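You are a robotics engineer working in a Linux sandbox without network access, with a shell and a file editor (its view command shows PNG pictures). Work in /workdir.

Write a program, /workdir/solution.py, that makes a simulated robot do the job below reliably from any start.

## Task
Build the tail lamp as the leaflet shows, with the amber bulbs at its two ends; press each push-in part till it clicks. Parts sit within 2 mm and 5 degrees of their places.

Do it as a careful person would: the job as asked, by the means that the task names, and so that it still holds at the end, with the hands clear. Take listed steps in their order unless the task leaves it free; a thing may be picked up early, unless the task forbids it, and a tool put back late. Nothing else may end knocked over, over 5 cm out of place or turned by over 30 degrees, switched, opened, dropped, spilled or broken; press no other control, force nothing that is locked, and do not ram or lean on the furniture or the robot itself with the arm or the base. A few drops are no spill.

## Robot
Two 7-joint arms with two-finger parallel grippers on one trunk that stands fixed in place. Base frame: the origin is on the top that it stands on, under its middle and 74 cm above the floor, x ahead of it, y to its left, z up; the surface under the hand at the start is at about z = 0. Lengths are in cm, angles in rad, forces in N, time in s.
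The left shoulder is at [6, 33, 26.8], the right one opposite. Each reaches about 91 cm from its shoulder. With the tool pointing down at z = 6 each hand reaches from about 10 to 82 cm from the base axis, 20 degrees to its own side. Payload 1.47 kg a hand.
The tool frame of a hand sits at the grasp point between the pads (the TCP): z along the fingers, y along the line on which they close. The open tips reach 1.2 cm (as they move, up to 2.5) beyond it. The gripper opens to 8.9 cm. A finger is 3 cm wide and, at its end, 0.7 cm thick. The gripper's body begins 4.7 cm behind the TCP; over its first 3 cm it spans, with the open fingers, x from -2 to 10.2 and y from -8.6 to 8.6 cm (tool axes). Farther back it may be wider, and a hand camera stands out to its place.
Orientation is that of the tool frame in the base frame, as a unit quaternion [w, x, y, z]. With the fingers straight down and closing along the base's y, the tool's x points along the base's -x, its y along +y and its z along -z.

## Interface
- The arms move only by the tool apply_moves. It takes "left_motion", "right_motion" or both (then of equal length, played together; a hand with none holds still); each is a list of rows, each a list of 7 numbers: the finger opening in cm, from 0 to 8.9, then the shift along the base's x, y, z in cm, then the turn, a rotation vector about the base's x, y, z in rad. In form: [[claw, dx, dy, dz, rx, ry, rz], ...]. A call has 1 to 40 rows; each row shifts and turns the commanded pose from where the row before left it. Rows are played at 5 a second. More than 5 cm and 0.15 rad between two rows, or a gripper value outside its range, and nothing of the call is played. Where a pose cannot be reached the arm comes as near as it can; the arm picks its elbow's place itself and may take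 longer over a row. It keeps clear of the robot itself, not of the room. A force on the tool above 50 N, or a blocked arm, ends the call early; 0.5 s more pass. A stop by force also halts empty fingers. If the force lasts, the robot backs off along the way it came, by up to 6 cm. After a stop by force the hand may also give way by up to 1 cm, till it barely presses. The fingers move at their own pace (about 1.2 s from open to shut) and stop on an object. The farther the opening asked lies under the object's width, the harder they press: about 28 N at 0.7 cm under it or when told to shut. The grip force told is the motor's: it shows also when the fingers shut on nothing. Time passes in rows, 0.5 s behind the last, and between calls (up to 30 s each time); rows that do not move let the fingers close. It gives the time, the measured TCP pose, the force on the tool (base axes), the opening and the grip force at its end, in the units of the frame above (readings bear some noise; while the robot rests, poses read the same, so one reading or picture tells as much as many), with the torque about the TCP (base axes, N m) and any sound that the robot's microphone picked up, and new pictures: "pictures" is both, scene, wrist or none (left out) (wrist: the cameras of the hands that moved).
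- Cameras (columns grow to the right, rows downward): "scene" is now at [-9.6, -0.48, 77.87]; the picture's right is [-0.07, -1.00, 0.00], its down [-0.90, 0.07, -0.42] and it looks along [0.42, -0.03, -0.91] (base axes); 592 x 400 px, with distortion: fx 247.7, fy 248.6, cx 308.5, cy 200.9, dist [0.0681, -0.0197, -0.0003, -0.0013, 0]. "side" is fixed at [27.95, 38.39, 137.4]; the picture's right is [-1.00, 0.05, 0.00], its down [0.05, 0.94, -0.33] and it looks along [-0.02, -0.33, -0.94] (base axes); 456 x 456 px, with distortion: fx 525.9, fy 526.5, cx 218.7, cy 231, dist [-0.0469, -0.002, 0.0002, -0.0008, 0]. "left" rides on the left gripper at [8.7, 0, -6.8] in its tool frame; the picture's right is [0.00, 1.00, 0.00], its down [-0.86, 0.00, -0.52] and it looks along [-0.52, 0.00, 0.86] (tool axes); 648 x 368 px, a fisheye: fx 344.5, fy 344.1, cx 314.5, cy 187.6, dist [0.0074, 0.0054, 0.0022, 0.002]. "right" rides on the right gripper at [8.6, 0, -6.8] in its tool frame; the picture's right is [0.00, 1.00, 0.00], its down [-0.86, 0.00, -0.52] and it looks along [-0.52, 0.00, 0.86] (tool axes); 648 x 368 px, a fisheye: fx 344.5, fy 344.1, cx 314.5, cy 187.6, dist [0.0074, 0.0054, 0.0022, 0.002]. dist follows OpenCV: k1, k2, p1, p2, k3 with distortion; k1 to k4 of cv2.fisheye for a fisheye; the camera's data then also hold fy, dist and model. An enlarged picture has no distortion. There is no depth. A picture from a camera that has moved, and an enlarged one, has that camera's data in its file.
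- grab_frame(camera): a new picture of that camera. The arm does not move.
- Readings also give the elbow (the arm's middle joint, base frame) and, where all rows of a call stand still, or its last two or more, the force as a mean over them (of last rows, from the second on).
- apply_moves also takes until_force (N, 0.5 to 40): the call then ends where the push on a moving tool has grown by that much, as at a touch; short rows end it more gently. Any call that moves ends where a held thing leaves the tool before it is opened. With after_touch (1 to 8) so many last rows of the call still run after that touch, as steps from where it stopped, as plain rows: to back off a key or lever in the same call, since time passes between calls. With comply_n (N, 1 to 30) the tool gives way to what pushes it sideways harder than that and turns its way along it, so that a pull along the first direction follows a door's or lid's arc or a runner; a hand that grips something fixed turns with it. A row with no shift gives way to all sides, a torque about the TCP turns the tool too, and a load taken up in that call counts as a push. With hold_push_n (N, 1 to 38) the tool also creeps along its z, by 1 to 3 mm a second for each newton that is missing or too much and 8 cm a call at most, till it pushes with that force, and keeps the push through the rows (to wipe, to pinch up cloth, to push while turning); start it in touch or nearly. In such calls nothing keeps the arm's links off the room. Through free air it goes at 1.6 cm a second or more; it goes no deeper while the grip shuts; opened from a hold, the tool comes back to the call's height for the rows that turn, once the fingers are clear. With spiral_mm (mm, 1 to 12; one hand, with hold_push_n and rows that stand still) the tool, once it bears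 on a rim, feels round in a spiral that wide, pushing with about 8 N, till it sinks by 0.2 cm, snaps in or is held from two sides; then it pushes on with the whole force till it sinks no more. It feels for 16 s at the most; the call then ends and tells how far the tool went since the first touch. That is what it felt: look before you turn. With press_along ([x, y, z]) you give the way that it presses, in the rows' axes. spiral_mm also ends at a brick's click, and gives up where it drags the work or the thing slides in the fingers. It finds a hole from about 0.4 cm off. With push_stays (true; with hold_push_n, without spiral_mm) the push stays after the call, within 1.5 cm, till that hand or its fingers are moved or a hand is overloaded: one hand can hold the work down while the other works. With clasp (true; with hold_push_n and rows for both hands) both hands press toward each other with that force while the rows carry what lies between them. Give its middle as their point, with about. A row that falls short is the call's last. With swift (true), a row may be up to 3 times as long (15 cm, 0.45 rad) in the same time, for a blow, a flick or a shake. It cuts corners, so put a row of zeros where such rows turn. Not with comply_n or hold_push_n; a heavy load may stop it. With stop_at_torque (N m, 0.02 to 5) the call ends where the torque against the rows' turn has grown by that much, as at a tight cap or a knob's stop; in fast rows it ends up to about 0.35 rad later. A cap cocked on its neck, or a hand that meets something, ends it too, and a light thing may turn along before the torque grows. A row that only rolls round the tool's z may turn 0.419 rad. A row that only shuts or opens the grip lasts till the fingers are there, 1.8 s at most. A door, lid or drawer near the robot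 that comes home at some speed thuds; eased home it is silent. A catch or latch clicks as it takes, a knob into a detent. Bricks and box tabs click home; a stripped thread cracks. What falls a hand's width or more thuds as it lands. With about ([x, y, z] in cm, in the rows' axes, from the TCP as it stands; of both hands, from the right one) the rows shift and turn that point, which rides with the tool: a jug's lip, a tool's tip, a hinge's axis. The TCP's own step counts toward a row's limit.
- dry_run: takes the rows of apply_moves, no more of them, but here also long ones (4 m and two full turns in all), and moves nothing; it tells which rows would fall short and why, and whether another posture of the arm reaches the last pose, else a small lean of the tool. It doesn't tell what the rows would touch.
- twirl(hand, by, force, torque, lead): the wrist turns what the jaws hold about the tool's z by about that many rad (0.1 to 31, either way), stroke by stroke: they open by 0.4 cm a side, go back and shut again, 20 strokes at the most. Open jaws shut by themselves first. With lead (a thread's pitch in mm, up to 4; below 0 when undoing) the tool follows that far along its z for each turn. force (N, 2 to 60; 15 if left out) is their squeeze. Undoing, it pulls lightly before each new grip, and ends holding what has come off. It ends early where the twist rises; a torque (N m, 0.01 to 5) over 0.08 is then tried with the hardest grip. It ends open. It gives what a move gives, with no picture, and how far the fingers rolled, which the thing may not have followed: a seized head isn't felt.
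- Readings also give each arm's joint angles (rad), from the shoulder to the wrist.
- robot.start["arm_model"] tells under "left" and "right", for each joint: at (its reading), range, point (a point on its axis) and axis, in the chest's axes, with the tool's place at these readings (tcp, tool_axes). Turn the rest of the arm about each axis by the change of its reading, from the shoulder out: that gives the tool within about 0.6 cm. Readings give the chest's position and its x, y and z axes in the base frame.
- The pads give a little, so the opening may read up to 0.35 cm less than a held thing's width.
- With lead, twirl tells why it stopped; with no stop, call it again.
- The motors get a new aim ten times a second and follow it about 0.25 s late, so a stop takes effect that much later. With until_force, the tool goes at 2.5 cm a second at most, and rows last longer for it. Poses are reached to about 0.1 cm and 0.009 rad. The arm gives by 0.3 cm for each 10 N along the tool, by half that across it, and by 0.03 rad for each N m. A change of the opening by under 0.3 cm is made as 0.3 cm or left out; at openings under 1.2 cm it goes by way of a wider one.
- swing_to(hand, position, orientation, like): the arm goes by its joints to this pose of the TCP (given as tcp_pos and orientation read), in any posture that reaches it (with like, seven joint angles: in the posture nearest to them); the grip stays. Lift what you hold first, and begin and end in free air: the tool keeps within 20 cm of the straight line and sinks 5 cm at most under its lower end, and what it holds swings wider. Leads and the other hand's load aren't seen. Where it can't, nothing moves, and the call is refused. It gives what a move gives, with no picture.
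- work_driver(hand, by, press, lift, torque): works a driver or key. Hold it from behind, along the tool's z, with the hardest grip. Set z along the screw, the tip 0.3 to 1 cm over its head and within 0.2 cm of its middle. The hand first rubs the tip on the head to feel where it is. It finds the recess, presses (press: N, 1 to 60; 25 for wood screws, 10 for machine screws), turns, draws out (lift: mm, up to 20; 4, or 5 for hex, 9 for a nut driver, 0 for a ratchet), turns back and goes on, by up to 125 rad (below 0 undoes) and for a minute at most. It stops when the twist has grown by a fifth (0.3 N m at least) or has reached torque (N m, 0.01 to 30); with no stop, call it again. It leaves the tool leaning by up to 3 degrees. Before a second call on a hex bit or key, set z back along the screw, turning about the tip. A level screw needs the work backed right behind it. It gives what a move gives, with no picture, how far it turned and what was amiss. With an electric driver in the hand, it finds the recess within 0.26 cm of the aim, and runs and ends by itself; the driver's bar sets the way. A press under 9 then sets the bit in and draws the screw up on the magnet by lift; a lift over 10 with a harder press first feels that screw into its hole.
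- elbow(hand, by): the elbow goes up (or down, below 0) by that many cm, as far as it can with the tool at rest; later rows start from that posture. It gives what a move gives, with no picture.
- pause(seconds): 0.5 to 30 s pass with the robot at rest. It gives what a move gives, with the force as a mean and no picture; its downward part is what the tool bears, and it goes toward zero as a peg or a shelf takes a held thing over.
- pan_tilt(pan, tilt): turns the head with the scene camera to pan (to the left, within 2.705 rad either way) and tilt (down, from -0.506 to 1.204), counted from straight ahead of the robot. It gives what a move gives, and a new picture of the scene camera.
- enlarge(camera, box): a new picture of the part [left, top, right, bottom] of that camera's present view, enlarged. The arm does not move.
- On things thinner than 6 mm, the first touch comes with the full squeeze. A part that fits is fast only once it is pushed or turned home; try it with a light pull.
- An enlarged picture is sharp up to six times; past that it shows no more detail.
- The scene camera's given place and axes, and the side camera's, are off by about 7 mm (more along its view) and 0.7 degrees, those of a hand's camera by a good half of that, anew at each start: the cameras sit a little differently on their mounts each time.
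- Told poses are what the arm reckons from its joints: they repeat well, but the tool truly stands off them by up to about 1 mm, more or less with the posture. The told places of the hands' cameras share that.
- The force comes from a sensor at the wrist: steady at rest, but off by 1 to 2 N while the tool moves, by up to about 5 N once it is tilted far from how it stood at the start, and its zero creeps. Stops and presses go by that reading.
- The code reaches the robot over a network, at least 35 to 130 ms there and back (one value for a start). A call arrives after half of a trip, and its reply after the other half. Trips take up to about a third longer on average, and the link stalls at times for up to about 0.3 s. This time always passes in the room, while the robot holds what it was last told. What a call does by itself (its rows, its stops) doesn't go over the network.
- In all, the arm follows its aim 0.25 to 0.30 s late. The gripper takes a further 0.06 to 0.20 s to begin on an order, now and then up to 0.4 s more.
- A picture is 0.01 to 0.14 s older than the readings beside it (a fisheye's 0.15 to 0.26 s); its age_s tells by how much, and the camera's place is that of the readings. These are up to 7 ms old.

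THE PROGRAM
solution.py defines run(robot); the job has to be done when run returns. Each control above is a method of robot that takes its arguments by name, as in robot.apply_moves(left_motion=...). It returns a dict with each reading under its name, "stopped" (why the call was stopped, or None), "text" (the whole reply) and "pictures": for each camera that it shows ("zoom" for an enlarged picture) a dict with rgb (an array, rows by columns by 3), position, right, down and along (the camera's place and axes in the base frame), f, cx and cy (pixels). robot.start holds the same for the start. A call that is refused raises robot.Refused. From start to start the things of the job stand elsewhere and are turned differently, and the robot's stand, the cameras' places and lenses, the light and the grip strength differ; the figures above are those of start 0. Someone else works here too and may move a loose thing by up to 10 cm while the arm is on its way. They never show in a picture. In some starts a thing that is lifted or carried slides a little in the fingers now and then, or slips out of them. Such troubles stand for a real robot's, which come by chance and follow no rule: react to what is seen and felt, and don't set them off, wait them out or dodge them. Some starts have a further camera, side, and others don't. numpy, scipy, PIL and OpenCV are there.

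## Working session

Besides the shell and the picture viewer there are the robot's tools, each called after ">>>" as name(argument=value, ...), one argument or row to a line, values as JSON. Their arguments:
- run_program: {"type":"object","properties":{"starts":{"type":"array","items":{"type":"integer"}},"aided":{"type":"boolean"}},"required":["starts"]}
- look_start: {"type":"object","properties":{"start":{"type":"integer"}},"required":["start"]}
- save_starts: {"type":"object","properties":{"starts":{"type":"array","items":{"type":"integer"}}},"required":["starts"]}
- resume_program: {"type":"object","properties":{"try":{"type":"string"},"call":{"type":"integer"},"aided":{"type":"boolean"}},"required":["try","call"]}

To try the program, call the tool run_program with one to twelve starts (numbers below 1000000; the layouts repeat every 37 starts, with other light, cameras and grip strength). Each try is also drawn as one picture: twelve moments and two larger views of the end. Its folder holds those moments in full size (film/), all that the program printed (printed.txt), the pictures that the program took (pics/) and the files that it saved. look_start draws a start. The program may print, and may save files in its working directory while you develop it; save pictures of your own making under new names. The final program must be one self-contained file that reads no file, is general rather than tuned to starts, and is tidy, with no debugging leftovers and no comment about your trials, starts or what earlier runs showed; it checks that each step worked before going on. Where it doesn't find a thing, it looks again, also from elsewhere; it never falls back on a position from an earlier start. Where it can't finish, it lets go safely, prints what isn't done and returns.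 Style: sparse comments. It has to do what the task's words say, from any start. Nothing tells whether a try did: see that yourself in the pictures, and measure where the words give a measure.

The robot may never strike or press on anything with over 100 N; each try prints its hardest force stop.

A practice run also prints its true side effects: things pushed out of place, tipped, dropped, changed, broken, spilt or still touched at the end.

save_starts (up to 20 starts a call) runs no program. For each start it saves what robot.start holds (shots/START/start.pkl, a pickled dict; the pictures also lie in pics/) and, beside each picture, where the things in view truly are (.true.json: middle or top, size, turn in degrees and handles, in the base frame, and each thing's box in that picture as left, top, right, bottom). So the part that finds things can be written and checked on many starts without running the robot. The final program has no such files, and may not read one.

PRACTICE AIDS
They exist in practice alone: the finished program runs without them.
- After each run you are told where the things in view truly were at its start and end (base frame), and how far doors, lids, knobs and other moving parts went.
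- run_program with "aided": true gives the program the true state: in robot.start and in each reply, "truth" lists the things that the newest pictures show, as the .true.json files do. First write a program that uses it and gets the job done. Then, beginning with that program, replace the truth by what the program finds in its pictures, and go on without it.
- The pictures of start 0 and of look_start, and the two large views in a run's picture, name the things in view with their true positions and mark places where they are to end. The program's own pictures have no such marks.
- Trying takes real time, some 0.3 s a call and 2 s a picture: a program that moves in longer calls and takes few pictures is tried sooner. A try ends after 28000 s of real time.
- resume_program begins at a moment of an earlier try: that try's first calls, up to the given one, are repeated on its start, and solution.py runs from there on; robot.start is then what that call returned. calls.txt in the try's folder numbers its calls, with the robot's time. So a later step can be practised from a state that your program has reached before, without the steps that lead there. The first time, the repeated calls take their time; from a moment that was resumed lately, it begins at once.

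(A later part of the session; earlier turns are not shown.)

```bash
cd /workdir && cat src/e_arm.py src/f_plan.py
```

```text
# ---------------------------------------------------------------- moving

class Trouble(Exception):
    """A step did not go as planned; it may be tried again. Round the place, if one is given, things are not as they were seen."""

    def __init__(self, text, place=None):
        super().__init__(text)
        self.place = None if place is None else place * (1, 1, 0) + Z


class NoWay(Trouble):
    """The arm cannot get to a posture from where it is."""


REST = np.zeros(6)


def steps(a, b, step, most):
    whole = np.r_[b[:3, 3] - a[:3, 3], rotvec(b[:3, :3] @ a[:3, :3].T)]
    n = int(np.clip(np.ceil(max(norm(whole[:3]) / step, norm(whole[3:]) / 0.1)), 1, most))
    return [whole / n] * n


class Arm:
    def __init__(self, cell, side):
        self.cell, self.side = cell, side
        self.claw = OPEN
        self.mount = np.eye(4)
        self.offset, self.told = np.zeros(3), np.eye(4)
        self.white = np.zeros(3)
        self.part, self.span = None, 0.0
        self.bent = np.zeros(3)
        self.goal, self.shunned = None, []

    def read(self, name):
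        return np.array(self.cell.state[f"{self.side}_{name}"], float)

    @property
    def joints(self):
        return self.read("joint angles")

    @property
    def width(self):
        return float(self.read("gripper_width"))

    @property
    def tool(self):
        w, x, y, z = self.read("orientation")
        return pose(self.read("tcp_pos") + self.offset, Rotation.from_quat([x, y, z, w]).as_matrix())

    @property
    def aim(self):
        """The pose from which the next rows count."""
        told = shifted(self.told, self.offset)
        error = difference(told, self.tool)
        return told if norm(error[:3]) < 0.16 and norm(error[3:]) < 0.03 else self.tool

    @property
    def other(self):
        return next(arm for arm in self.cell.arms.values() if arm is not self)

    @property
    def tips(self):
        """The outermost points of the fingers and of what they hold."""
        tips = oblong(1.6, self.claw / 2 + 1.2, 2.5)
        if self.part:
            corners = self.part.kind.shape.corners
            tips = np.vstack([tips, move(self.part.pose, block(*corners.max(0)[:2], 0, corners[:, 2].max()))])
        return tips

    def above(self, T, more=0.0):
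        """The pose straight over T at which the hand may travel."""
        return shifted(T, Z * max(self.cell.floor + 0.6 + more - move(T, self.tips)[:, 2].min(), 0))

    def gaps(self, q, travel=False, beside=WAITING):
        """For each posture, its gaps to the room, the things on the table, the robot and the other arm; the fingers count only as they travel."""
        room, floor, places, sizes = self.cell.room, self.cell.floor, balls(self.side, q), BALLS[:, 5]
        under = floor if travel else self.cell.skyline(places, sizes) * (LINK < 3)
        to_robot = np.where(LINK < 2, np.hypot(places[..., 0] + 4, places[..., 1]) - 14, room.gap_to_robot(places, sizes))
        to_other = norm(places[:, :, None] - balls(self.other.side, beside)[0]) - sizes[:, None] - sizes - 3
        gaps = [room.gap(places, BALLS[:, 4]), places[..., 2] - sizes - under, to_robot, to_other.min(2)]
        if travel:
            origins, axes = links(self.side, q)
            tips = origins[:, 3, None] + np.einsum("nij,kj->nki", axes[:, 3], self.tips)
            gaps += [room.gap(tips, 1.0), room.gap_to_robot(tips, 0), tips[..., 2] - floor]
        return np.stack([gap.min(1) for gap in gaps], 1)

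    def strain(self, q, margin):
        """How awkward each posture is: near a joint's end, elbow low, wrist twisted, or near something."""
        ends = np.minimum(q - LOWEST, HIGHEST - q)
        elbow = links(self.side, q)[0][:, 1, 2]
        twisted = np.maximum(np.abs(q[:, [0, 2, 4]]) - 1.0, 0).sum(1)
        gap = np.minimum(self.gaps(q).min(1), 3)
        barred = (gap < margin) | (ends.min(1) < 0.04 * margin)
        return 8 * np.maximum(0.3 - ends, 0).sum(1) + 0.15 * np.maximum(45 - elbow, 0) + twisted + 0.5 * (3 - gap) + 99 * barred

    def posture(self, *poses, margin=0.0):
        """The best posture at the first pose from which the arm can slide on through the others, and its cost."""
        q = postures(self.side, poses[0])
        if not len(q):
            return None, np.inf
        cost, before = self.strain(q, margin), q
        for T in poses[1:]:
            after = postures(self.side, T)
            if not len(after):
                return None, np.inf
            steps = norm((before[:, None] - after) * (0.5, 1, 0.5, 1, 1, 1, 1))
            nearest = steps.argmin(1)
            cost = np.maximum(cost, self.strain(after, margin)[nearest]) + 8 * np.maximum(steps.min(1) - 0.35, 0)
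            before = after[nearest]
        best = (cost + 0.35 * norm((q - self.joints) * (1, 1, 1, 1, 1, 1, 0.3))).argmin()
        return (q[best], cost[best]) if cost[best] < 50 else (None, np.inf)

    def leg(self, a, b, least):
        """Stops on the straight way between two postures, so close that the tool keeps near its line; None if that way is not free."""
        t = np.linspace(0, 1, int(8 + 7 * np.abs(b - a).max()))[:, None]
        q = a + (b - a) * t
        if (self.gaps(q, True, self.other.joints) < least).any():
            return None
        tcp = links(self.side, q)[0][:, 3]
        if norm(tcp - tcp[0] - (tcp[-1] - tcp[0]) * t).max() < 16 and tcp[:, 2].min() > min(tcp[0, 2], tcp[-1, 2]) - 3.5:
            return [b]
        return [a + (b - a) * k / 3 for k in (1, 2, 3)]

    def lifted(self, q, height):
        """A posture near q with the tool at least that high."""
        for _ in range(3):
            z = links(self.side, q + np.vstack([np.zeros(7), 0.01 * np.eye(7)]))[0][:, 3, 2]
            slope = (z[1:] - z[0]) / 0.01
            q = np.clip(q + slope * max(height - z[0], 0) / (slope @ slope), LOWEST, HIGHEST - 0.06)
        return q

    def route(self, goal):
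        """A free way to the goal: straight there, or by stops that are lifted and drawn ever more toward a raised posture."""
        start = self.joints
        least = np.minimum(self.gaps([start, goal], True, self.other.joints).min(0) - 0.2, 0.3)
        height = links(self.side, [start, goal])[0][:, 3, 2].min() + 5
        detours = [[]] + [[q + pull * (raised - q) * (np.arange(7) < 6) for q in start + np.outer(shares, goal - start)]
                          for pull in (0, 0.1, 0.2, 0.35, 0.6, 1) for shares in ((0.5,), (0.2, 0.5, 0.8), (0, 0.5, 1))
                          for raised in (REACHING, WAITING)]
        for k, stops in enumerate(detours + 8 * detours[1:]):
            shaken = 0.25 * (k >= len(detours))
            stops, legs = [self.lifted(q + self.cell.random.normal(0, shaken, 7), height) for q in stops], []
            for a, b in zip([start, *stops], [*stops, goal]):
                legs.append(all(legs) and self.leg(a, b, least))
            if all(legs):
                return sum(legs, [])
        raise NoWay("there is no free way for the arm")

    def swing(self, q):
        """Goes to a posture. A stretch that the robot refuses is halved, and a short one is done in rows."""
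        if q is None:
            raise Trouble("a pose is out of reach")
        stops, refusals = self.route(q), 0
        while stops:
            origins, axes = links(self.side, stops[0])
            T = pose(origins[0, 3], axes[0, 3])
            x, y, z, w = Rotation.from_matrix(T[:3, :3]).as_quat().tolist()
            try:
                self.cell.call("swing_to", hand=self.side, position=(T[:3, 3] - self.offset).tolist(),
                               orientation=[w, x, y, z], like=stops[0].tolist())
                self.told = shifted(T, -self.offset)
            except self.cell.robot.Refused:
                refusals += 1
                if refusals > 16:
                    raise NoWay("the arm found no way") from None
                if np.abs(stops[0] - self.joints).max() > 0.3:
                    stops.insert(0, (stops[0] + self.joints) / 2)
                    continue
                self.rows(steps(self.aim, T, 1.5, 20) + [REST])
            if self.cell.state["stopped"]:
                raise Trouble(f"the arm stopped: {self.cell.state['stopped']}")
            if np.abs(stops.pop(0) - self.joints).max() > 0.5 or norm((self.tool - T)[:3, 3]) > 1.5:
                raise NoWay("the arm did not get where it should")

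    def rows(self, rows, **options):
        aim, whole = self.aim, np.sum(rows, axis=0)
        self.told = pose(aim[:3, 3] + whole[:3] - self.offset, turn(whole[3:]) @ aim[:3, :3])
        rows = [[float(self.claw), *map(float, row)] for row in rows]
        return self.cell.call("apply_moves", **{f"{self.side}_motion": rows}, **options)

    def hover(self, T, way=Z, slow=0.0):
        """Goes to the height for travel over the way to T."""
        self.goal = T
        self.rise()
        self.swing(self.posture(self.above(shifted(T, way * slow)), T)[0])

    def descend(self, T, slow, way=Z, pace=0.15):
        """Comes down to T, over the last stretch slowly and against that way; tells how far short of T it met something."""
        start = shifted(T, way * slow)
        over = pose((*start[:2, 3], max(self.aim[2, 3], start[2, 3])), T[:3, :3])
        rows = steps(self.aim, over, 0.5, 3) + steps(over, start, 0.5, 15) + [REST] + steps(start, T, pace, 20) + [REST]
        stopped = self.rows(rows, until_force=3.5)["stopped"]
        short = (self.tool - T)[:3, 3]
        if not stopped and norm(short) > 0.35:
            raise Trouble("the arm falls short")
        if short @ way > slow + 0.3:
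            raise Trouble("the hand met something on its way down", T[:3, 3])
        return short @ way if stopped else 0.0

    def push(self, force, **options):
        """Presses downward, and tells whether it kept that up. The arm stays bent by the push till it rises."""
        stopped = self.rows([REST] * 7, hold_push_n=force, press_along=[0, 0, -1], **options)["stopped"]
        inward = unit((SHOULDER[self.side] - self.tool[:3, 3]) * (1, 1, 0))
        self.bent = np.zeros(3) if stopped else -0.048 * force * Z + 0.024 * max(force - 5, 0) * inward * ("comply_n" in options)
        return not stopped

    def grip(self, opening):
        if abs(opening - self.claw) > 0.05:
            self.claw = float(np.clip(opening, 0, OPEN))
            self.rows([REST] * 2)

    def release(self, by=0.6):
        part, self.part = self.part, None
        self.grip(self.span + by)
        return Part(part.kind, self.tool @ part.pose)

    def rise(self):
        height = self.above(self.aim)[2, 3] - self.aim[2, 3]
        if height > 0.3:
            first, self.bent = np.r_[0.25 * Z - self.bent, 0, 0, 0], np.zeros(3)
            self.rows([first] + steps(pose(), pose(0.75 * Z), 0.25, 3) + steps(pose(), pose(Z * max(height - 1, 0)), 1.5, 30) + [REST])

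    def park(self):
        if np.abs(self.joints - WAITING)[:6].max() > 0.15:
            self.rise()
            self.swing(np.r_[WAITING[:6], np.clip(self.joints[6], -2.5, 2.5)])


# ---------------------------------------------------------------- heights over the table, and grasps that keep clear of them

STEP, CORNER, CELLS = 0.15, np.array([0.0, -69.0]), (900, 500)
TRAY_TOP = 0.9


def cell_of(points):
    return (np.asarray(points)[..., :2] - CORNER) / STEP


def patch_of(low, high):
    (i0, j0), (i1, j1) = np.clip([cell_of(low), cell_of(high) + 2], 0, CELLS[::-1]).astype(int)
    return np.s_[j0:j1, i0:i1], np.stack(np.meshgrid(np.arange(i0, i1), np.arange(j0, j1)), -1) * STEP + CORNER


def widened(heights, by):
    return cv2.dilate(heights, cv2.getStructuringElement(cv2.MORPH_ELLIPSE, (2 * round(by / STEP) + 1,) * 2))


def carve(relief, views, middle, half):
    """Enters the trays and their wooden holders: what no view sees past."""
    patch, flat = patch_of(middle[:2] - half, middle[:2] + half)
    heights, viewers = 0, 0
    for z, top in ((0.75, TRAY_TOP), (1.5, 1.8), (1.9, 2.1), (2.3, 2.5), (2.7, 2.9)):
        solid, count = np.ones(flat.shape[:2]), 0
        for view in views:
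            pixels = view.project(np.dstack([flat, np.full(flat.shape[:2], z)]))
            image = 1 - view.map(green) if top == TRAY_TOP else np.maximum(view.map(wood), ramp(view.map(light), 4.0, 3.7))
            seen = view.sees(pixels)
            solid, count = np.minimum(solid, np.where(seen, sample(image, pixels), 1)), count + seen
        solid = cv2.morphologyEx(((solid > 0.5) & (count > 1)).astype(np.uint8), cv2.MORPH_OPEN, np.ones((3, 3)))
        heights, viewers = np.maximum(heights, top * solid), count if top == TRAY_TOP else viewers
    relief[patch] = np.where(viewers > 2, heights, np.maximum(relief[patch], heights))


def stamp(heights, things):
    for shape, T in things:
        for solid in shape.solids:
            corners, planes = move(T, solid.corners), solid.planes @ inv(T)
            patch, flat = patch_of(corners.min(0), corners.max(0))
            up = planes[:, 2] > -1e-3
            levels = -(flat @ planes[:, :2].T + planes[:, 3]) / np.where(up, np.maximum(planes[:, 2], 1e-3), planes[:, 2])
            top, bottom = levels[..., up].min(-1), levels[..., ~up].max(-1)
            heights[patch] = np.maximum(heights[patch], np.where(top >= bottom, top, 0))
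    return heights


def finger_points(opening):
    edge = [(0.4, 0), (1.1, 0), (1.45, 0.15), (1.6, 0.5), (1.6, 1.2), (1.6, 2), (1.6, 3)]
    points = [(x, y, back) for x, back in edge for y in (0, 0.7)] + [(0.8, 1.25, back) for back in (0.7, 1.5, 2.4)]
    points += [(1.9, 0.3, 3.1), (1.9, 1.3, 3.1), (1.9, 2.2, 3.1), (0.5, 2.2, 3.1), (1.9, 3, 4.2), (0.5, 3, 4.2)]
    return np.array([(sx * x, sy * (opening / 2 + y), fingertip(opening) - back) for x, y, back in points for sx in (-1, 1) for sy in (-1, 1)])


PALM = BALLS[LINK == 3]
PALM = (PALM[:, None, 1:4] + PALM[:, None, 5:] * unit(np.mgrid[-1:2, -1:2, -1:2].reshape(3, -1).T)).reshape(-1, 3)


def way_out(tools):
    """The steepest way up along the pads."""
    return unit(Z - tools[..., :3, 1] * tools[..., 2, 1:2])


class Terrain:
    def __init__(self, heights):
        self.heights = heights
        self.near, self.wide, self.far = (widened(heights, by) for by in (0.15, 0.45, 1.2))

    def cost(self, tools, *openings):
        """For each tool pose and the way to it: nothing where the hand is well clear, a little where it is close, infinite where it touches."""
        flat, cost = tools.reshape(-1, 4, 4), np.full(tools.shape[:-2], np.inf)
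        left = np.flatnonzero((flat[:, 2, 2] < -0.33) & (np.abs(flat[:, 2, 1]) < 0.65))
        fingers = np.vstack([finger_points(opening) for opening in openings])
        ends = fingers[fingers[:, 2] > fingers[:, 2].max() - 0.6]
        for points, heights, need, back in ((ends[::3], self.near, 0.14, 0), (fingers, self.near, 0.14, 0), (PALM, self.far, 0.5, 0),
                                            (ends, self.near, 0.14, 1.2), (ends, self.near, 0.14, 2.6)):
            backed = poses(flat[left, :3, :3], flat[left, :3, 3] + back * way_out(flat[left]))
            left = left[self.gap(backed, points, heights) > need]
        cost.flat[left] = 0.5 * ramp(self.gap(flat[left], fingers, self.wide), 0.35, 0) + 1.5 * flat[left, 2, 1] ** 2
        return cost

    @staticmethod
    def gap(tools, points, heights):
        places = points @ tools[:, :3, :3].transpose(0, 2, 1) + tools[:, None, :3, 3]
        return (places[..., 2] - sample(heights, cell_of(places))).min(1)

    def spots(self, room, side, near, need, count):
        """Middles of open stretches of the table that this arm reaches well."""
        flat = patch_of(CORNER, CORNER + 999)[1]
        x, y = np.moveaxis(flat, -1, 0)
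        bare = (self.heights < 0.1) & (x > 8) & (x < room.back - 3) & (y > room.right + 3) & (y < room.left - 2)
        space = cv2.distanceTransform(bare.astype(np.uint8), cv2.DIST_L2, 5) * STEP
        radius = norm(flat - SHOULDER[side][:2])
        liking = np.minimum(space, need + 2) - 0.06 * norm(flat - near[:2]) - 0.4 * np.maximum(np.abs(radius - 40) - 14, 0)
        liking -= 3 * np.maximum(need - space, 0) + 0.3 * np.maximum(x - 48, 0)
        found = []
        for _ in range(count):
            k = np.unravel_index(liking.argmax(), liking.shape)
            found.append(np.r_[flat[k], 0])
            liking[norm(flat - flat[k]) < 7] = -np.inf
        return found


def poses(R, position=(0, 0, 0)):
    T = np.zeros(R.shape[:-2] + (4, 4))
    T[..., :3, :3], T[..., :3, 3], T[..., 3, 3] = R, position, 1
    return T


def about_z(n, start=0.0):
    return poses(spin(2, start + np.arange(n) * TAU / n))


def grasps(part, pitches):
    """For each pair of faces: their turns about the part's axis, their distance, and poses of the tool on them, the firmest first."""
    kind = part.kind
    by_stem = kind.stem and tilt(part.pose) > 2.6
    half, low, top = kind.stem if by_stem else (kind.half, kind.low, kind.top)
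    if kind.round:
        faces = [(about_z(24, np.arctan2(part.pose[2, 1], part.pose[2, 0])), 2 * half[0], 0.0)]
    else:
        faces = [(about_z(2, k * TAU / 4), 2 * half[1 - k], half[k]) for k in (0, 1) if half[1 - k] < 3.8]
    for turns, width, across in faces:
        depths = (0.3, 0.4, 0.5, 0.6, 0.72, 0.85, 1.0, 1.15, 1.3, 1.5) if kind.round else (1.0, 1.4, 1.8, 2.2, 2.8, 3.4)
        pitch, depth, aside = (a.ravel() for a in np.meshgrid(pitches, depths, np.arange(-1.6, 1.7, 0.2)))
        long, tip = (top - low) / 2, fingertip(width)
        beyond = depth - long * np.abs(np.cos(pitch)) - across * np.abs(np.sin(pitch))
        R = DOWN @ spin(1, pitch)
        origin = Z * (low + long) - np.einsum("nij,nj->ni", R, np.c_[aside, 0 * aside, tip - beyond])
        face = np.array([(x, 0, z) for x in np.unique(np.linspace(-across, across, 15)) for z in np.linspace(low, top, 15)])
        x, _, z = np.moveaxis((face - origin[:, None]) @ R, -1, 0)
        corner = np.stack([np.abs(x) - 1.0, z - tip + 0.5], -1)
        inside = 0.5 - norm(np.maximum(corner, 0)) - np.minimum(corner.max(-1), 0)
        firm = ramp(inside, 0, 0.3).mean(1) * 2 * long * max(across, 1)
        if by_stem:
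            firm *= origin[:, 2] + (R[:, 2] @ finger_points(width).T).max(1) < top
        cost = 0.6 / (firm + 0.1) + 0.25 * aside ** 2 + 1.5 * np.minimum(wrap(pitch - kind.pitch) ** 2, 1)
        order = np.argsort(cost)
        order = order[firm[order] > 0.12]
        yield turns, width, poses(R[order], origin[order]), cost[order]


def resting(kind, spot, slope):
    """Poses in which the part lies on the spot at that slope, its y level."""
    found = []
    for R in [turn(Y * s) for s in {slope, -slope}]:
        corners = (kind.shape.corners - kind.shape.middle) @ R.T
        found.append(pose(spot - Z * corners[:, 2].min()) @ about_z(12) @ pose(-R @ kind.shape.middle, R))
    return np.concatenate(found)


class Planner:
    """Chooses tool poses for one arm that are clear of the terrain and within its reach."""

    def __init__(self, arm, terrain):
        self.arm, self.terrain, self.known = arm, terrain, {}

    def reach(self, T):
        key = (*np.round(T[:3, 3]), *np.round(T[:3, :3].ravel(), 2))
            errors = [difference(T, other) for other in self.arm.shunned]
            shunned = sum(np.exp(-(norm(e[:3]) / 2.5) ** 2 - (norm(e[3:]) / 0.5) ** 2) for e in errors)
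            over = self.arm.above(shifted(T, 2.5 * way_out(T)), 1.0)
            self.known[key] = 0.08 * self.arm.posture(over, T, margin=0.6)[1] + 1.5 * shunned

    def place(self, tools, width, extra=0.0):
        """The cost and the number of the best of these tool poses, or None."""
        costs, best = self.terrain.cost(tools, width, width + 0.6) + extra, (np.inf, None)
        for k in np.argsort(costs):
            if costs[k] >= best[0]:
                break
            best = min(best, (costs[k] + self.reach(tools[k]), k), key=lambda b: b[0])
        return best if np.isfinite(best[0]) else None

    def carry(self, part, ends, pitches, keyed=False):
        """A grasp that serves where the part lies and at one of the ends: the tool's pose in the part's frame, the width, the end."""
        plans = []
        for turns, width, styles, costs in grasps(part, pitches):
            goals = ends @ turns if keyed else ends
            for first in range(0, len(styles), 60):
                chunk = styles[first:first + 60]
                picks = (part.pose @ turns)[:, None] @ chunk
                taking = self.terrain.cost(picks, width, width + 0.7) + 0.8 * np.arccos(np.clip(-picks[..., 2, 2], -1, 1)) ** 2
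                usable = np.flatnonzero(np.isfinite(taking).any(0))
                puts = goals[:, None] @ chunk[usable]
                putting = self.terrain.cost(puts, width, width + 0.6)
                total = taking[:, usable, None].transpose(1, 0, 2) + putting.T[:, None] + costs[first + usable, None, None]
                if keyed:
                    total[:, np.subtract.outer(*[np.arange(len(turns))] * 2) % (len(turns) // 2) > 0] = np.inf
                plan, finite = (np.inf,), np.argwhere(np.isfinite(total))
                for s, a, b in finite[np.argsort(total[np.isfinite(total)])]:
                    if total[s, a, b] + 0.2 >= plan[0]:
                        break
                    cost = total[s, a, b] + self.reach(picks[a, usable[s]])
                    if cost < plan[0] and cost + self.reach(puts[b, s]) < plan[0]:
                        plan = (cost + self.reach(puts[b, s]), turns[a] @ chunk[usable[s]], width, goals[b] @ inv(turns[a]))
                if len(plan) > 1:
                    plans.append(plan)
                if plans and min(p[0] for p in plans) < costs[min(first + 60, len(costs) - 1)] + 1.2:
                    break
        return min(plans, key=lambda p: p[0], default=None)

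    def direct(self, part, seat):
        """A grasp with which the part goes straight to its seat: all the way in if that can be, else far enough to be let go."""
        kind, plans = part.kind, []
        ends = seat if kind.marks else seat @ about_z(24)
        for short, penalty in ((-0.2, 0), (0.25 * kind.depth, 0.6)):
            plan = self.carry(part, pose(Z * short) @ ends, np.radians(np.arange(-kind.slant, kind.slant + 1, 10)), bool(kind.marks))
            if plan:
                plans.append((plan[0] + penalty, *plan[1:]))
        return min(plans, key=lambda p: p[0], default=None)

    def viewpoints(self, target, distance, count, aim=Z, slant=0.0):
        """Postures from which the hand's camera has the target in the direction aim, from as many sides as may be."""
        arm, choices = self.arm, []
        inward = unit(min((place - target for place in SHOULDER.values()), key=norm) * (1, 1, 0))
        for lean, bearing in ((0, 0), (0.3, 0), (-0.3, 0), (0.55, 0), (0.4, 1.3), (0.4, -1.3)):
            for R in about_z(12):
                camera = turn(turn(Z * bearing) @ np.cross(inward, Z) * lean) @ R[:3, :3] @ DOWN @ turn(Y * -slant) @ CAMERA[:3, :3]
                way = camera @ aim
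                if way[2] < -0.35:
                    T = pose(target - distance * way, camera) @ inv(CAMERA)
                    T = shifted(T, way / way[2] * (arm.above(T, 0.4)[2, 3] - T[2, 3]))
                    sight = target - np.outer(np.linspace(2, 14, 25), way)
                    blind = (sample(self.terrain.heights, cell_of(sight)) > sight[:, 2]).any()
                    choices.append([T, way, 0.3 * abs(lean) + 0.4 * blind, None])
        enough = 1.9 * np.arcsin(np.sin(0.54 + slant) * np.sin(np.pi / max(count, 3)))
        chosen = []
        while choices and len(chosen) < count:
            apart = [min([enough] + [np.arccos(min(c[1] @ d[1], 1)) for d in chosen]) - c[2] for c in choices]
            turned = [0 if chosen else 0.05 * norm(rotvec(c[0][:3, :3] @ arm.tool[:3, :3].T)) for c in choices]
            choice = choices.pop(int(np.argmax(np.subtract(apart, turned))))
            if choice[3] is not None:
                chosen.append(choice)
                continue
            choice[3], cost = arm.posture(choice[0], margin=0.5)
            if choice[3] is not None and arm.gaps(choice[3], True).min() > 0.2:
                choice[2] += 0.03 * cost
                choices.append(choice)
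        return sorted((c[3] for c in chosen), key=lambda q: q[6] * -np.sign(arm.joints[6]))
```

```bash
cd /workdir && cat src/d_parts.py src/d_find.py
```

```text
# ---------------------------------------------------------------- the parts (origin: the middle of the foot; z up when fitted)

class Kind:
    """One sort of part.

    colours and marks are shapes, each with the cue that it shows: the first find the part, the second tell
    its twins apart (poses with one outline). body is what the fingers take: half sizes along x and y (one
    radius if round), bottom and top; stem is the same for one that stands on its head. entry is the height of the foot where it meets the mouth of its seat.
    rests are the slopes at which it may be put down. pitch is the best lean of the fingers to its axis,
    slant the greatest (in degrees) with which it is fitted, and force what it takes to click."""

    def __init__(self, name, side, shape, colours, body, seats, entry, marks=(), twins=(), rests=(0,),
                 squeeze=0.8, pitch=0.0, slant=50, force=30, stem=None):
        self.name, self.side, self.shape, self.colours, self.marks, self.twins = name, side, shape, colours, list(marks), twins
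        self.half, self.low, self.top = np.resize(body[:-2], 2), body[-2], body[-1]
        self.round, self.stem = len(body) == 3, stem
        self.seats, self.depth = [pose(seat) for seat in seats], entry - seats[0][2]
        self.rests, self.squeeze, self.pitch, self.slant, self.force = rests, squeeze, pitch, slant, force
        self.height = shape.corners[:, 2].max()
        self.looks = colours + [(shape, None)]
        self.swell = 0.012 / self.half.min()


def spins(n):
    return [pose(R=turn(Z * yaw)) for yaw in np.arange(n) * TAU / 2 / n]


def cup_kind():
    bowl, rim = lathe((1.5, 0), (2.41, 0.9), (2.41, 1.8)), lathe((2.41, 1.77), (2.41, 1.8))
    shape = Shape([bowl], [ring(2.41, 1.8), ring(2.28, 1.8), ring(1.27, 0.3)], clear=1)
    return Kind("reflector cup", "left", shape, [(Shape([bowl]), grey), (Shape([rim], hidden=[bowl - 0.05 * Z]), grey)],
                (2.41, 0.9, 1.8), [(x, 0, FLOOR) for x in SOCKETS], 3.8, rests=(0, 0.7, 1.25, 1.7))


def bulb_kind(name, cue, wedge, r, top, filament, seats, entry):
    neck = wedge[2]
    dome = [(r * np.cos(a), top - r * (1 - np.sin(a))) for a in np.linspace(0, 1.5, 7)]
    bulb, base = lathe((0.81 * r, neck), (r, neck + 0.43 * r), *dome, n=32), block(*wedge[:2], 0, neck)
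    (x0, z0), (x1, z1), (_, z2) = filament
    thread = wire([(x0, 0, z0), (x1, 0, z1), (0, 0, z2), (-x1, 0, z1), (-x0, 0, z0)], 0.025)
    stub = lathe((wedge[0] * 0.7, 0), (wedge[0] * 0.7, neck), n=12)
    colours = [(Shape([bulb, stub] if cue is glass else [bulb]), cue)]
    marks = [(Shape([base]), light), (Shape(thread, clear=4), shade)]
    return Kind(name, "left", Shape([bulb], hidden=[base], clear=2), colours, (r, neck + 0.43 * r, top - 0.87 * r),
                seats, entry, marks, spins(36), (0, TAU / 4), slant=10, force=21)


def lens_kind(name, cue, hx, hy, top, ribs, seats):
    r = 0.4
    box = np.vstack([oblong(hx, hy, 0, r=0.5)] + [oblong(hx - inset, hy - inset, top - r + r * np.sin(a), r=0.5 - inset)
                                                  for a in np.linspace(0, TAU / 4, 4) for inset in [r - r * np.cos(a)]])
    bars = [block(0.15, hy - 0.55, top - 0.4, top - 0.3, x) for x in (np.arange(ribs) - (ribs - 1) / 2) * 0.6]
    size, middle = np.array([hx, hy, top / 2]), pose((0, 0, top / 2))
    turns = [R for R in Rotation.create_group("O").as_matrix() if np.abs(np.abs(R) @ size - size).max() < 0.35]
    twins = [middle @ pose(R=R) @ inv(middle) for R in turns if R[:, 0].sum() > 0]
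    return Kind(name, "right", Shape([box]), [(Shape([box]), cue)], (hx, hy, 0.2, top - r), seats, RIM,
                [(Shape(bars, clear=ribs), light)], twins, rests=(0, TAU / 4))


def reflector_kind():
    pin, disc = lathe((0.3, 0), (0.35, 0.1), (0.35, 1.0), n=16), lathe((1.59, 1.0), (1.59, 1.77))
    face = lathe((1.5, 1.77), (1.5, 1.81), (0.7, 1.94))
    colours = [(Shape([face], hidden=[disc, pin]), red), (Shape([disc, pin], hidden=[face]), black)]
    return Kind("round reflector", "right", Shape([disc, face, pin]), colours, (1.59, 1.0, 1.77),
                [(s * PIN_X, LEDGE_Y, 1.8) for s in (-1, 1)], FLOOR, rests=(0.65, 1.25, 1.7))


def stud_kind(name, cue, stem, neck, head, top, bore, bevel, foot, entry, rests, squeeze):
    solids = [lathe((head - bevel, neck), (head, neck + bevel), (head, top - bevel), (head - bevel, top), n=32),
              lathe((stem - 0.06, 0), (stem, 0.08), (stem, neck), n=24)]
    shape = Shape(solids, [ring(head - bevel, top), ring(bore, top - bevel / 2), ring(bore, 0)])
    return Kind(name, "left", shape, [(Shape(solids), cue)], (head, neck + bevel, top - bevel),
                [(s * TAB_X, 0, foot) for s in (-1, 1)], entry, rests=rests, squeeze=squeeze, stem=([stem], 0.05, neck - 0.12))


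def relay_kind():
    base, can = lathe((1.46, 1.0), (1.46, 1.55)), lathe((1.4, 1.55), (1.4, 4.22), (1.27, 4.35))
    blades = [block(0.06, 0.3, 0, 1.0, x) for x in (-0.6, 0.6)]
    colours = [(Shape([can], hidden=[base]), blue), (Shape([base], hidden=[can]), black)]
    return Kind("relay", "right", Shape([can, base], [ring(1.3, 4.35)], blades), colours, (1.4, 1.55, 4.22),
                [(0, RELAY_Y, 2.3)], 3.29, [(Shape(blades, hidden=[base, can]), brass)], spins(36), (TAU / 4,), pitch=-0.55)


LARGE = ((0.68, 0.24, 0.9), 0.98, 3.8, ((0.21, 0.9), (0.38, 2.45), (0, 2.65)))
SMALL = ((0.42, 0.17, 0.7), 0.56, 2.5, ((0.12, 0.7), (0.21, 1.65), (0, 1.78)))
CUP, REFLECTOR, RELAY = cup_kind(), reflector_kind(), relay_kind()
AMBER = bulb_kind("amber bulb", amber, *LARGE, [(x, 0, 2.9) for x in SOCKETS[::3]], 3.8)
CLEAR = bulb_kind("clear bulb", glass, *LARGE, [(x, 0, 2.9) for x in SOCKETS[1:3]], 3.8)
SMALL_BULB = bulb_kind("small bulb", glass, *SMALL, [(0, LEDGE_Y, 2.9)], 3.6)
INDICATOR = lens_kind("indicator lens", grey, 2.9, 2.9, 4.5, 8, [(x, 0, 2.85) for x in SOCKETS[::3]])
RED_LENS = lens_kind("red lens", red, 5.7, 2.9, 4.5, 17, [(0, 0, 2.85)])
SMALL_LENS = lens_kind("small lens", grey, 2.1, 1.3, 3.2, 5, [(0, LEDGE_Y, 2.85)])
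GROMMET = stud_kind("grommet", black, 0.66, 0.93, 1.1, 1.85, 0.43, 0.13, 1.45, TAB_TOP, (0, 1.17, 1.75), 0.45)
COLLAR = stud_kind("steel collar", zinc, 0.4, 1.7, 0.8, 2.21, 0.28, 0.02, 1.6, 3.3, (0, 1.33, 1.85), 0.8)
LEAFLET_ORDER = (CUP, AMBER, CLEAR, SMALL_BULB, INDICATOR, RED_LENS, SMALL_LENS, REFLECTOR, GROMMET, COLLAR, RELAY)
PLAINEST_FIRST = (RED_LENS, RELAY, AMBER, CUP, REFLECTOR, COLLAR, GROMMET, INDICATOR, SMALL_LENS, CLEAR, SMALL_BULB)


class Part:
    def __init__(self, kind, T, score=1.0):
        self.kind, self.pose, self.score, self.tries = kind, T, score, 0

    @property
    def middle(self):
        return move(self.pose, self.kind.shape.middle)

    @property
    def top(self):
        return (self.kind.shape.corners @ self.pose[2, :3]).max() + self.pose[2, 3]

    @property
    def yaw(self):
        """Of a held part: the turn about its axis that brings the fingers' line onto y."""
        return np.arctan2(self.pose[1, 0], self.pose[1, 1])

    @property
    def thing(self):
        return self.kind.shape, self.pose

    def overlaps(self, other):
        return any(s.depth(move(inv(a.pose), b.middle[None]))[0] > -0.6 * min(b.kind.half.min(), 1.0)
                   for a, b in ((self, other), (other, self)) for s in a.kind.shape.solids)


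# ---------------------------------------------------------------- finding parts

def attitudes(kind):
    """Turns that sample every way in which the kind can lie."""
    found = []
    for slope in np.radians((0, 20, 40, 60, 76, 90, 110, 135, 160, 180) if kind.round else (0, 14, 35, 62, 90)):
        n = max(1, int((20 if kind.round else 18) * np.sin(slope) ** 0.7))
        for bearing in np.arange(n) * TAU / n:
            lean = turn(slope * np.array([np.cos(bearing), np.sin(bearing), 0]))
            yaws = [0] if kind.round else np.arange(12) * TAU / 24
            found += [lean @ turn(Z * yaw) for yaw in yaws]
    return np.array(found)


def blobs(views, kind, middle, half, count, top=4.4):
    """Places at which the views agree on a patch of the kind's colour and size."""
    size = min(kind.half.mean(), 2.5)
    step, found = max(0.2, size / 5), []
    for z in np.arange(0.5 * size, top, max(0.5, size / 2)):
        shown = []
        for view in views:
            plans = [plan_of(view, view.map(cue), middle, half, z, step) for _, cue in kind.colours]
            grid, _, seen = plans[0]
            plan, weight = np.max([p[1] for p in plans], axis=0) * seen, seen.astype(np.float32)
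            inner, outer = (blur(plan, s * size / step) / (blur(weight, s * size / step) + 0.02) for s in (0.45, 1.3))
            shown.append(np.where(seen, np.sqrt(np.maximum(inner - outer, 0)), np.nan))
        score = (np.nansum(shown, 0) / (np.isfinite(shown).sum(0) + 0.7)).astype(np.float32)
        peaks = (score >= cv2.dilate(score, np.ones((5, 5)))) & (score > 0.1)
        found += zip(score[peaks], map(tuple, grid[peaks]))
    places = []
    for _, place in sorted(found, reverse=True):
        if len(places) < count and all(norm(np.subtract(place, p) * (1, 1, 0.4)) > 1.1 * size + 0.3 for p in places):
            places.append(place)
    return np.array(places).reshape(-1, 3)


def band(images):
    n = images.shape[-1]
    fine, wide = (np.exp(-0.5 * (np.subtract.outer(np.arange(n), np.arange(n)) / s) ** 2, dtype=np.float32) for s in (0.9, 3.0))
    fine, wide = fine / fine.sum(1, keepdims=True), wide / wide.sum(1, keepdims=True)
    return fine @ images @ fine.T - wide @ images @ wide.T


def likeness(view, kind, turns, place, offsets):
    """How well the view's colours match the kind, for each turn of it and each offset of its middle from place."""
    size, slack, fill = 40, 10, 13
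    zoom = fill / kind.shape.radius / view.scale(place)
    origin = view.project(place)
    ticks = (np.arange(size + 2 * slack) - (size - 1) / 2 - slack) / zoom
    pixels = origin + np.stack(np.meshgrid(ticks, ticks), -1)
    seen = view.sees(pixels).astype(np.float32)
    share = seen[20:-20, 20:-20].mean()
    if share < 0.5:
        return 0, 0
    match, energy = 0, 1e-6
    for shape, cue in kind.colours:
        patch = sample(blur(view.map(cue), 0.4 / zoom) if zoom < 0.7 else view.map(cue), pixels)
        patch = band(np.where(seen > 0, patch, np.median(patch[seen > 0]))) * seen
        masks = np.zeros((len(turns), size, size), np.uint8)
        spots = [place + np.einsum("nij,kj->nki", turns, s.corners - kind.shape.middle) for s in shape.solids]
        clouds = [(view.project(p) - origin) * zoom * 0.97 + (size - 1) / 2 for p in spots]
        far = np.argsort([-norm(p.mean(1) - view.eye) for p in spots], axis=0)
        for n, mask in enumerate(masks):
            for k in far[:, n]:
                paint(mask, [clouds[k][n]], int(shape.solids[k].drawn))
        masks = band(masks.astype(np.float32)).reshape(len(turns), -1)
        windows = np.lib.stride_tricks.sliding_window_view(patch, (size, size)).reshape(-1, size * size)
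        match, energy = match + masks @ windows.T, energy + (masks ** 2).sum(1)
    i, j = np.round((view.project(place + offsets) - origin) * zoom).astype(int).clip(-slack, slack).T + slack
    return (match / np.sqrt(energy * np.median(energy))[:, None])[:, j * (2 * slack + 1) + i], share


def guesses(views, kind, place, count):
    """The likeliest poses of a part of this kind near that place."""
    turns, r = attitudes(kind), kind.shape.radius
    steps = np.linspace(-0.54, 0.54, 13) * r
    offsets = np.stack(np.meshgrid(steps, steps, steps[::2] * 1.3), -1).reshape(-1, 3)
    found = [likeness(view, kind, turns, place, offsets) for view in views]
    if sum(share for _, share in found) < min(1.5, 0.7 * len(views)):
        return []
    score = sum(np.tanh(1.3 * s) for s, _ in found) / (sum(share for _, share in found) + 0.3)
    bottom = (turns[:, 2] @ (kind.shape.corners - kind.shape.middle).T).min(1)[:, None] + place[2] + offsets[:, 2]
    score = score * ramp(bottom, -0.5 - 0.2 * r, -0.2) * (1 + 0.02 * turns[:, 2, 2:])
    chosen = []
    for n in np.argsort(-score.max(1)):
        if all(turns[n, :, 2] @ T[:3, 2] < 0.85 for _, T in chosen):
            chosen.append((score[n].max(), pose(place + offsets[score[n].argmax()] - turns[n] @ kind.shape.middle, turns[n])))
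            if len(chosen) == count:
                break
    return [(s, T) for s, T in chosen if s > 0.75 * chosen[0][0]]


def coarseness(views, T):
    """The width of a pixel at the part, in cm."""
    return 1 / np.mean([view.scale(T[:3, 3]) for view in views])


def settle(views, kind, T, rough=True):
    """Fits a part to the views, and tells how well its outline shows there."""
    r, pixel = kind.shape.radius, coarseness(views, T)
    spin = 1e-4 if kind.round else 0.2
    if rough:
        T = fit(views, kind.colours, T, (0.3 * r,) * 3 + (0.25, 0.25, spin), (0.14 * r + 2 * pixel, 0.08 * r + 2 * pixel, 0.04 * r + 2 * pixel))
    T = fit(views, kind.looks, T, (0.2, 0.2, 0.2, 0.1, 0.1, spin / 2), (0.06 + 1.5 * pixel, 0.03 + 1.5 * pixel), swell=kind.swell)
    sunk = ramp(move(T, kind.shape.corners)[:, 2].min(), -0.7, -0.3)
    return Part(kind, T, sunk * agreement(views, kind.looks, T, 0.04 + pixel))


def best_twin(views, part):
    """Of the poses with one outline, takes the one at which the ribs, the wedge or the blades show."""
    kind, within = part.kind, 0.02 + coarseness(views, part.pose)
    poses = [part.pose @ twin for twin in kind.twins]
    if not kind.round:
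        poses = [fit(views, kind.colours, T, (0.2, 0.2, 0.2, 0.03, 0.03, 0.03), (0.3, 0.15)) for T in poses]
        poses = [fit(views, kind.colours + kind.marks, T, (0.1, 0.1, 0.1, 0.02, 0.02, 0.02), (0.15, 0.1)) for T in poses]
    scores = np.array([sum(agreement(views, [mark], T, within) for mark in kind.marks) for T in poses])
    if kind.round:
        scores = np.convolve(np.r_[scores[-1], scores, scores[0]], (0.25, 0.5, 0.25), "valid")
    else:
        scores += [0.04 * T[2, 2] for T in poses]
    part.pose, part.scores = poses[scores.argmax()], scores
    return scores.max() - np.median(scores)


def find(views, kind, places, known, hints=()):
    """Parts of this kind at these places that are none of the known ones, the clearest first."""
    starts = [g for place in places for g in guesses(views, kind, place, 3)]
    best = max([s for s, _ in starts], default=0)
    parts = []
    for s, T in starts + [(0.95 * best, T) for T in hints]:
        if s > max(0.4 * best, 0.08) and not any(Part(kind, T).overlaps(other) for other in known):
            parts.append(settle(views, kind, T))
            parts[-1].raw = (s, parts[-1].score)
            parts[-1].score *= np.sqrt(s)
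    found = []
    for part in sorted(parts, key=lambda p: -p.score):
        if not any(part.overlaps(other) for other in known + found):
            found.append(part)
    return found


def find_held(view, arm, thorough):
    """Fits the part that an arm holds; it can only have slid along the pads or turned between them.

    Unless thorough, the part is kept as it is where the view does not speak against that."""
    tool, part, kind = arm.tool, arm.part, arm.part.kind
    about = tool @ pose(np.clip(move(part.pose, Z * (kind.low + kind.top) / 2), (-1.2, 0, -1), (1.2, 0, fingertip(arm.span) - 0.3)))

    def attempt(T, spread, reaches):
        if len(reaches) > 3:
            T = fit([view], kind.colours, T, spread, reaches, about, 0.02, 0.03)
        T = fit([view], kind.looks, T, spread, reaches[-3:], about, 0.02, 0.03)
        return agreement([view], kind.looks, T, 0.06), T

    still, slid = (0.06, 0.05, 0.08, 0.01, 0.05 if kind.round else 0.02, 0.01), (0.1, 0.05, 0.5, 0.01, 0.15, 0.01)
    score, T = attempt(tool @ part.pose, still, (0.2, 0.1, 0.07))
    others = [attempt(tool @ part.pose, slid, (0.6, 0.35, 0.2, 0.1, 0.07))]
    if max(score, others[0][0]) < 0.7 * part.score:
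        others += [attempt(nudged(about, np.array([0, 0, z, 0, pitch, 0])) @ inv(about) @ tool @ part.pose, slid, (0.4, 0.25, 0.12, 0.07))
                   for z in (0, 0.6) for pitch in (0, -0.35, 0.35, -0.8, 0.8)]
    better = max(others, key=lambda s: s[0])
    if better[0] > score + 0.15:
        score, T = better
    elif not thorough:
        return part
    found = Part(kind, T, score)
    if kind.round and kind.marks and thorough:
        best_twin([view], found)
        found.pose = fit([view], kind.marks, found.pose, (0.01, 0.01, 0.01, 0.005, 0.005, 0.05), (0.06, 0.04))
    found.pose = inv(tool) @ found.pose
    return found
```

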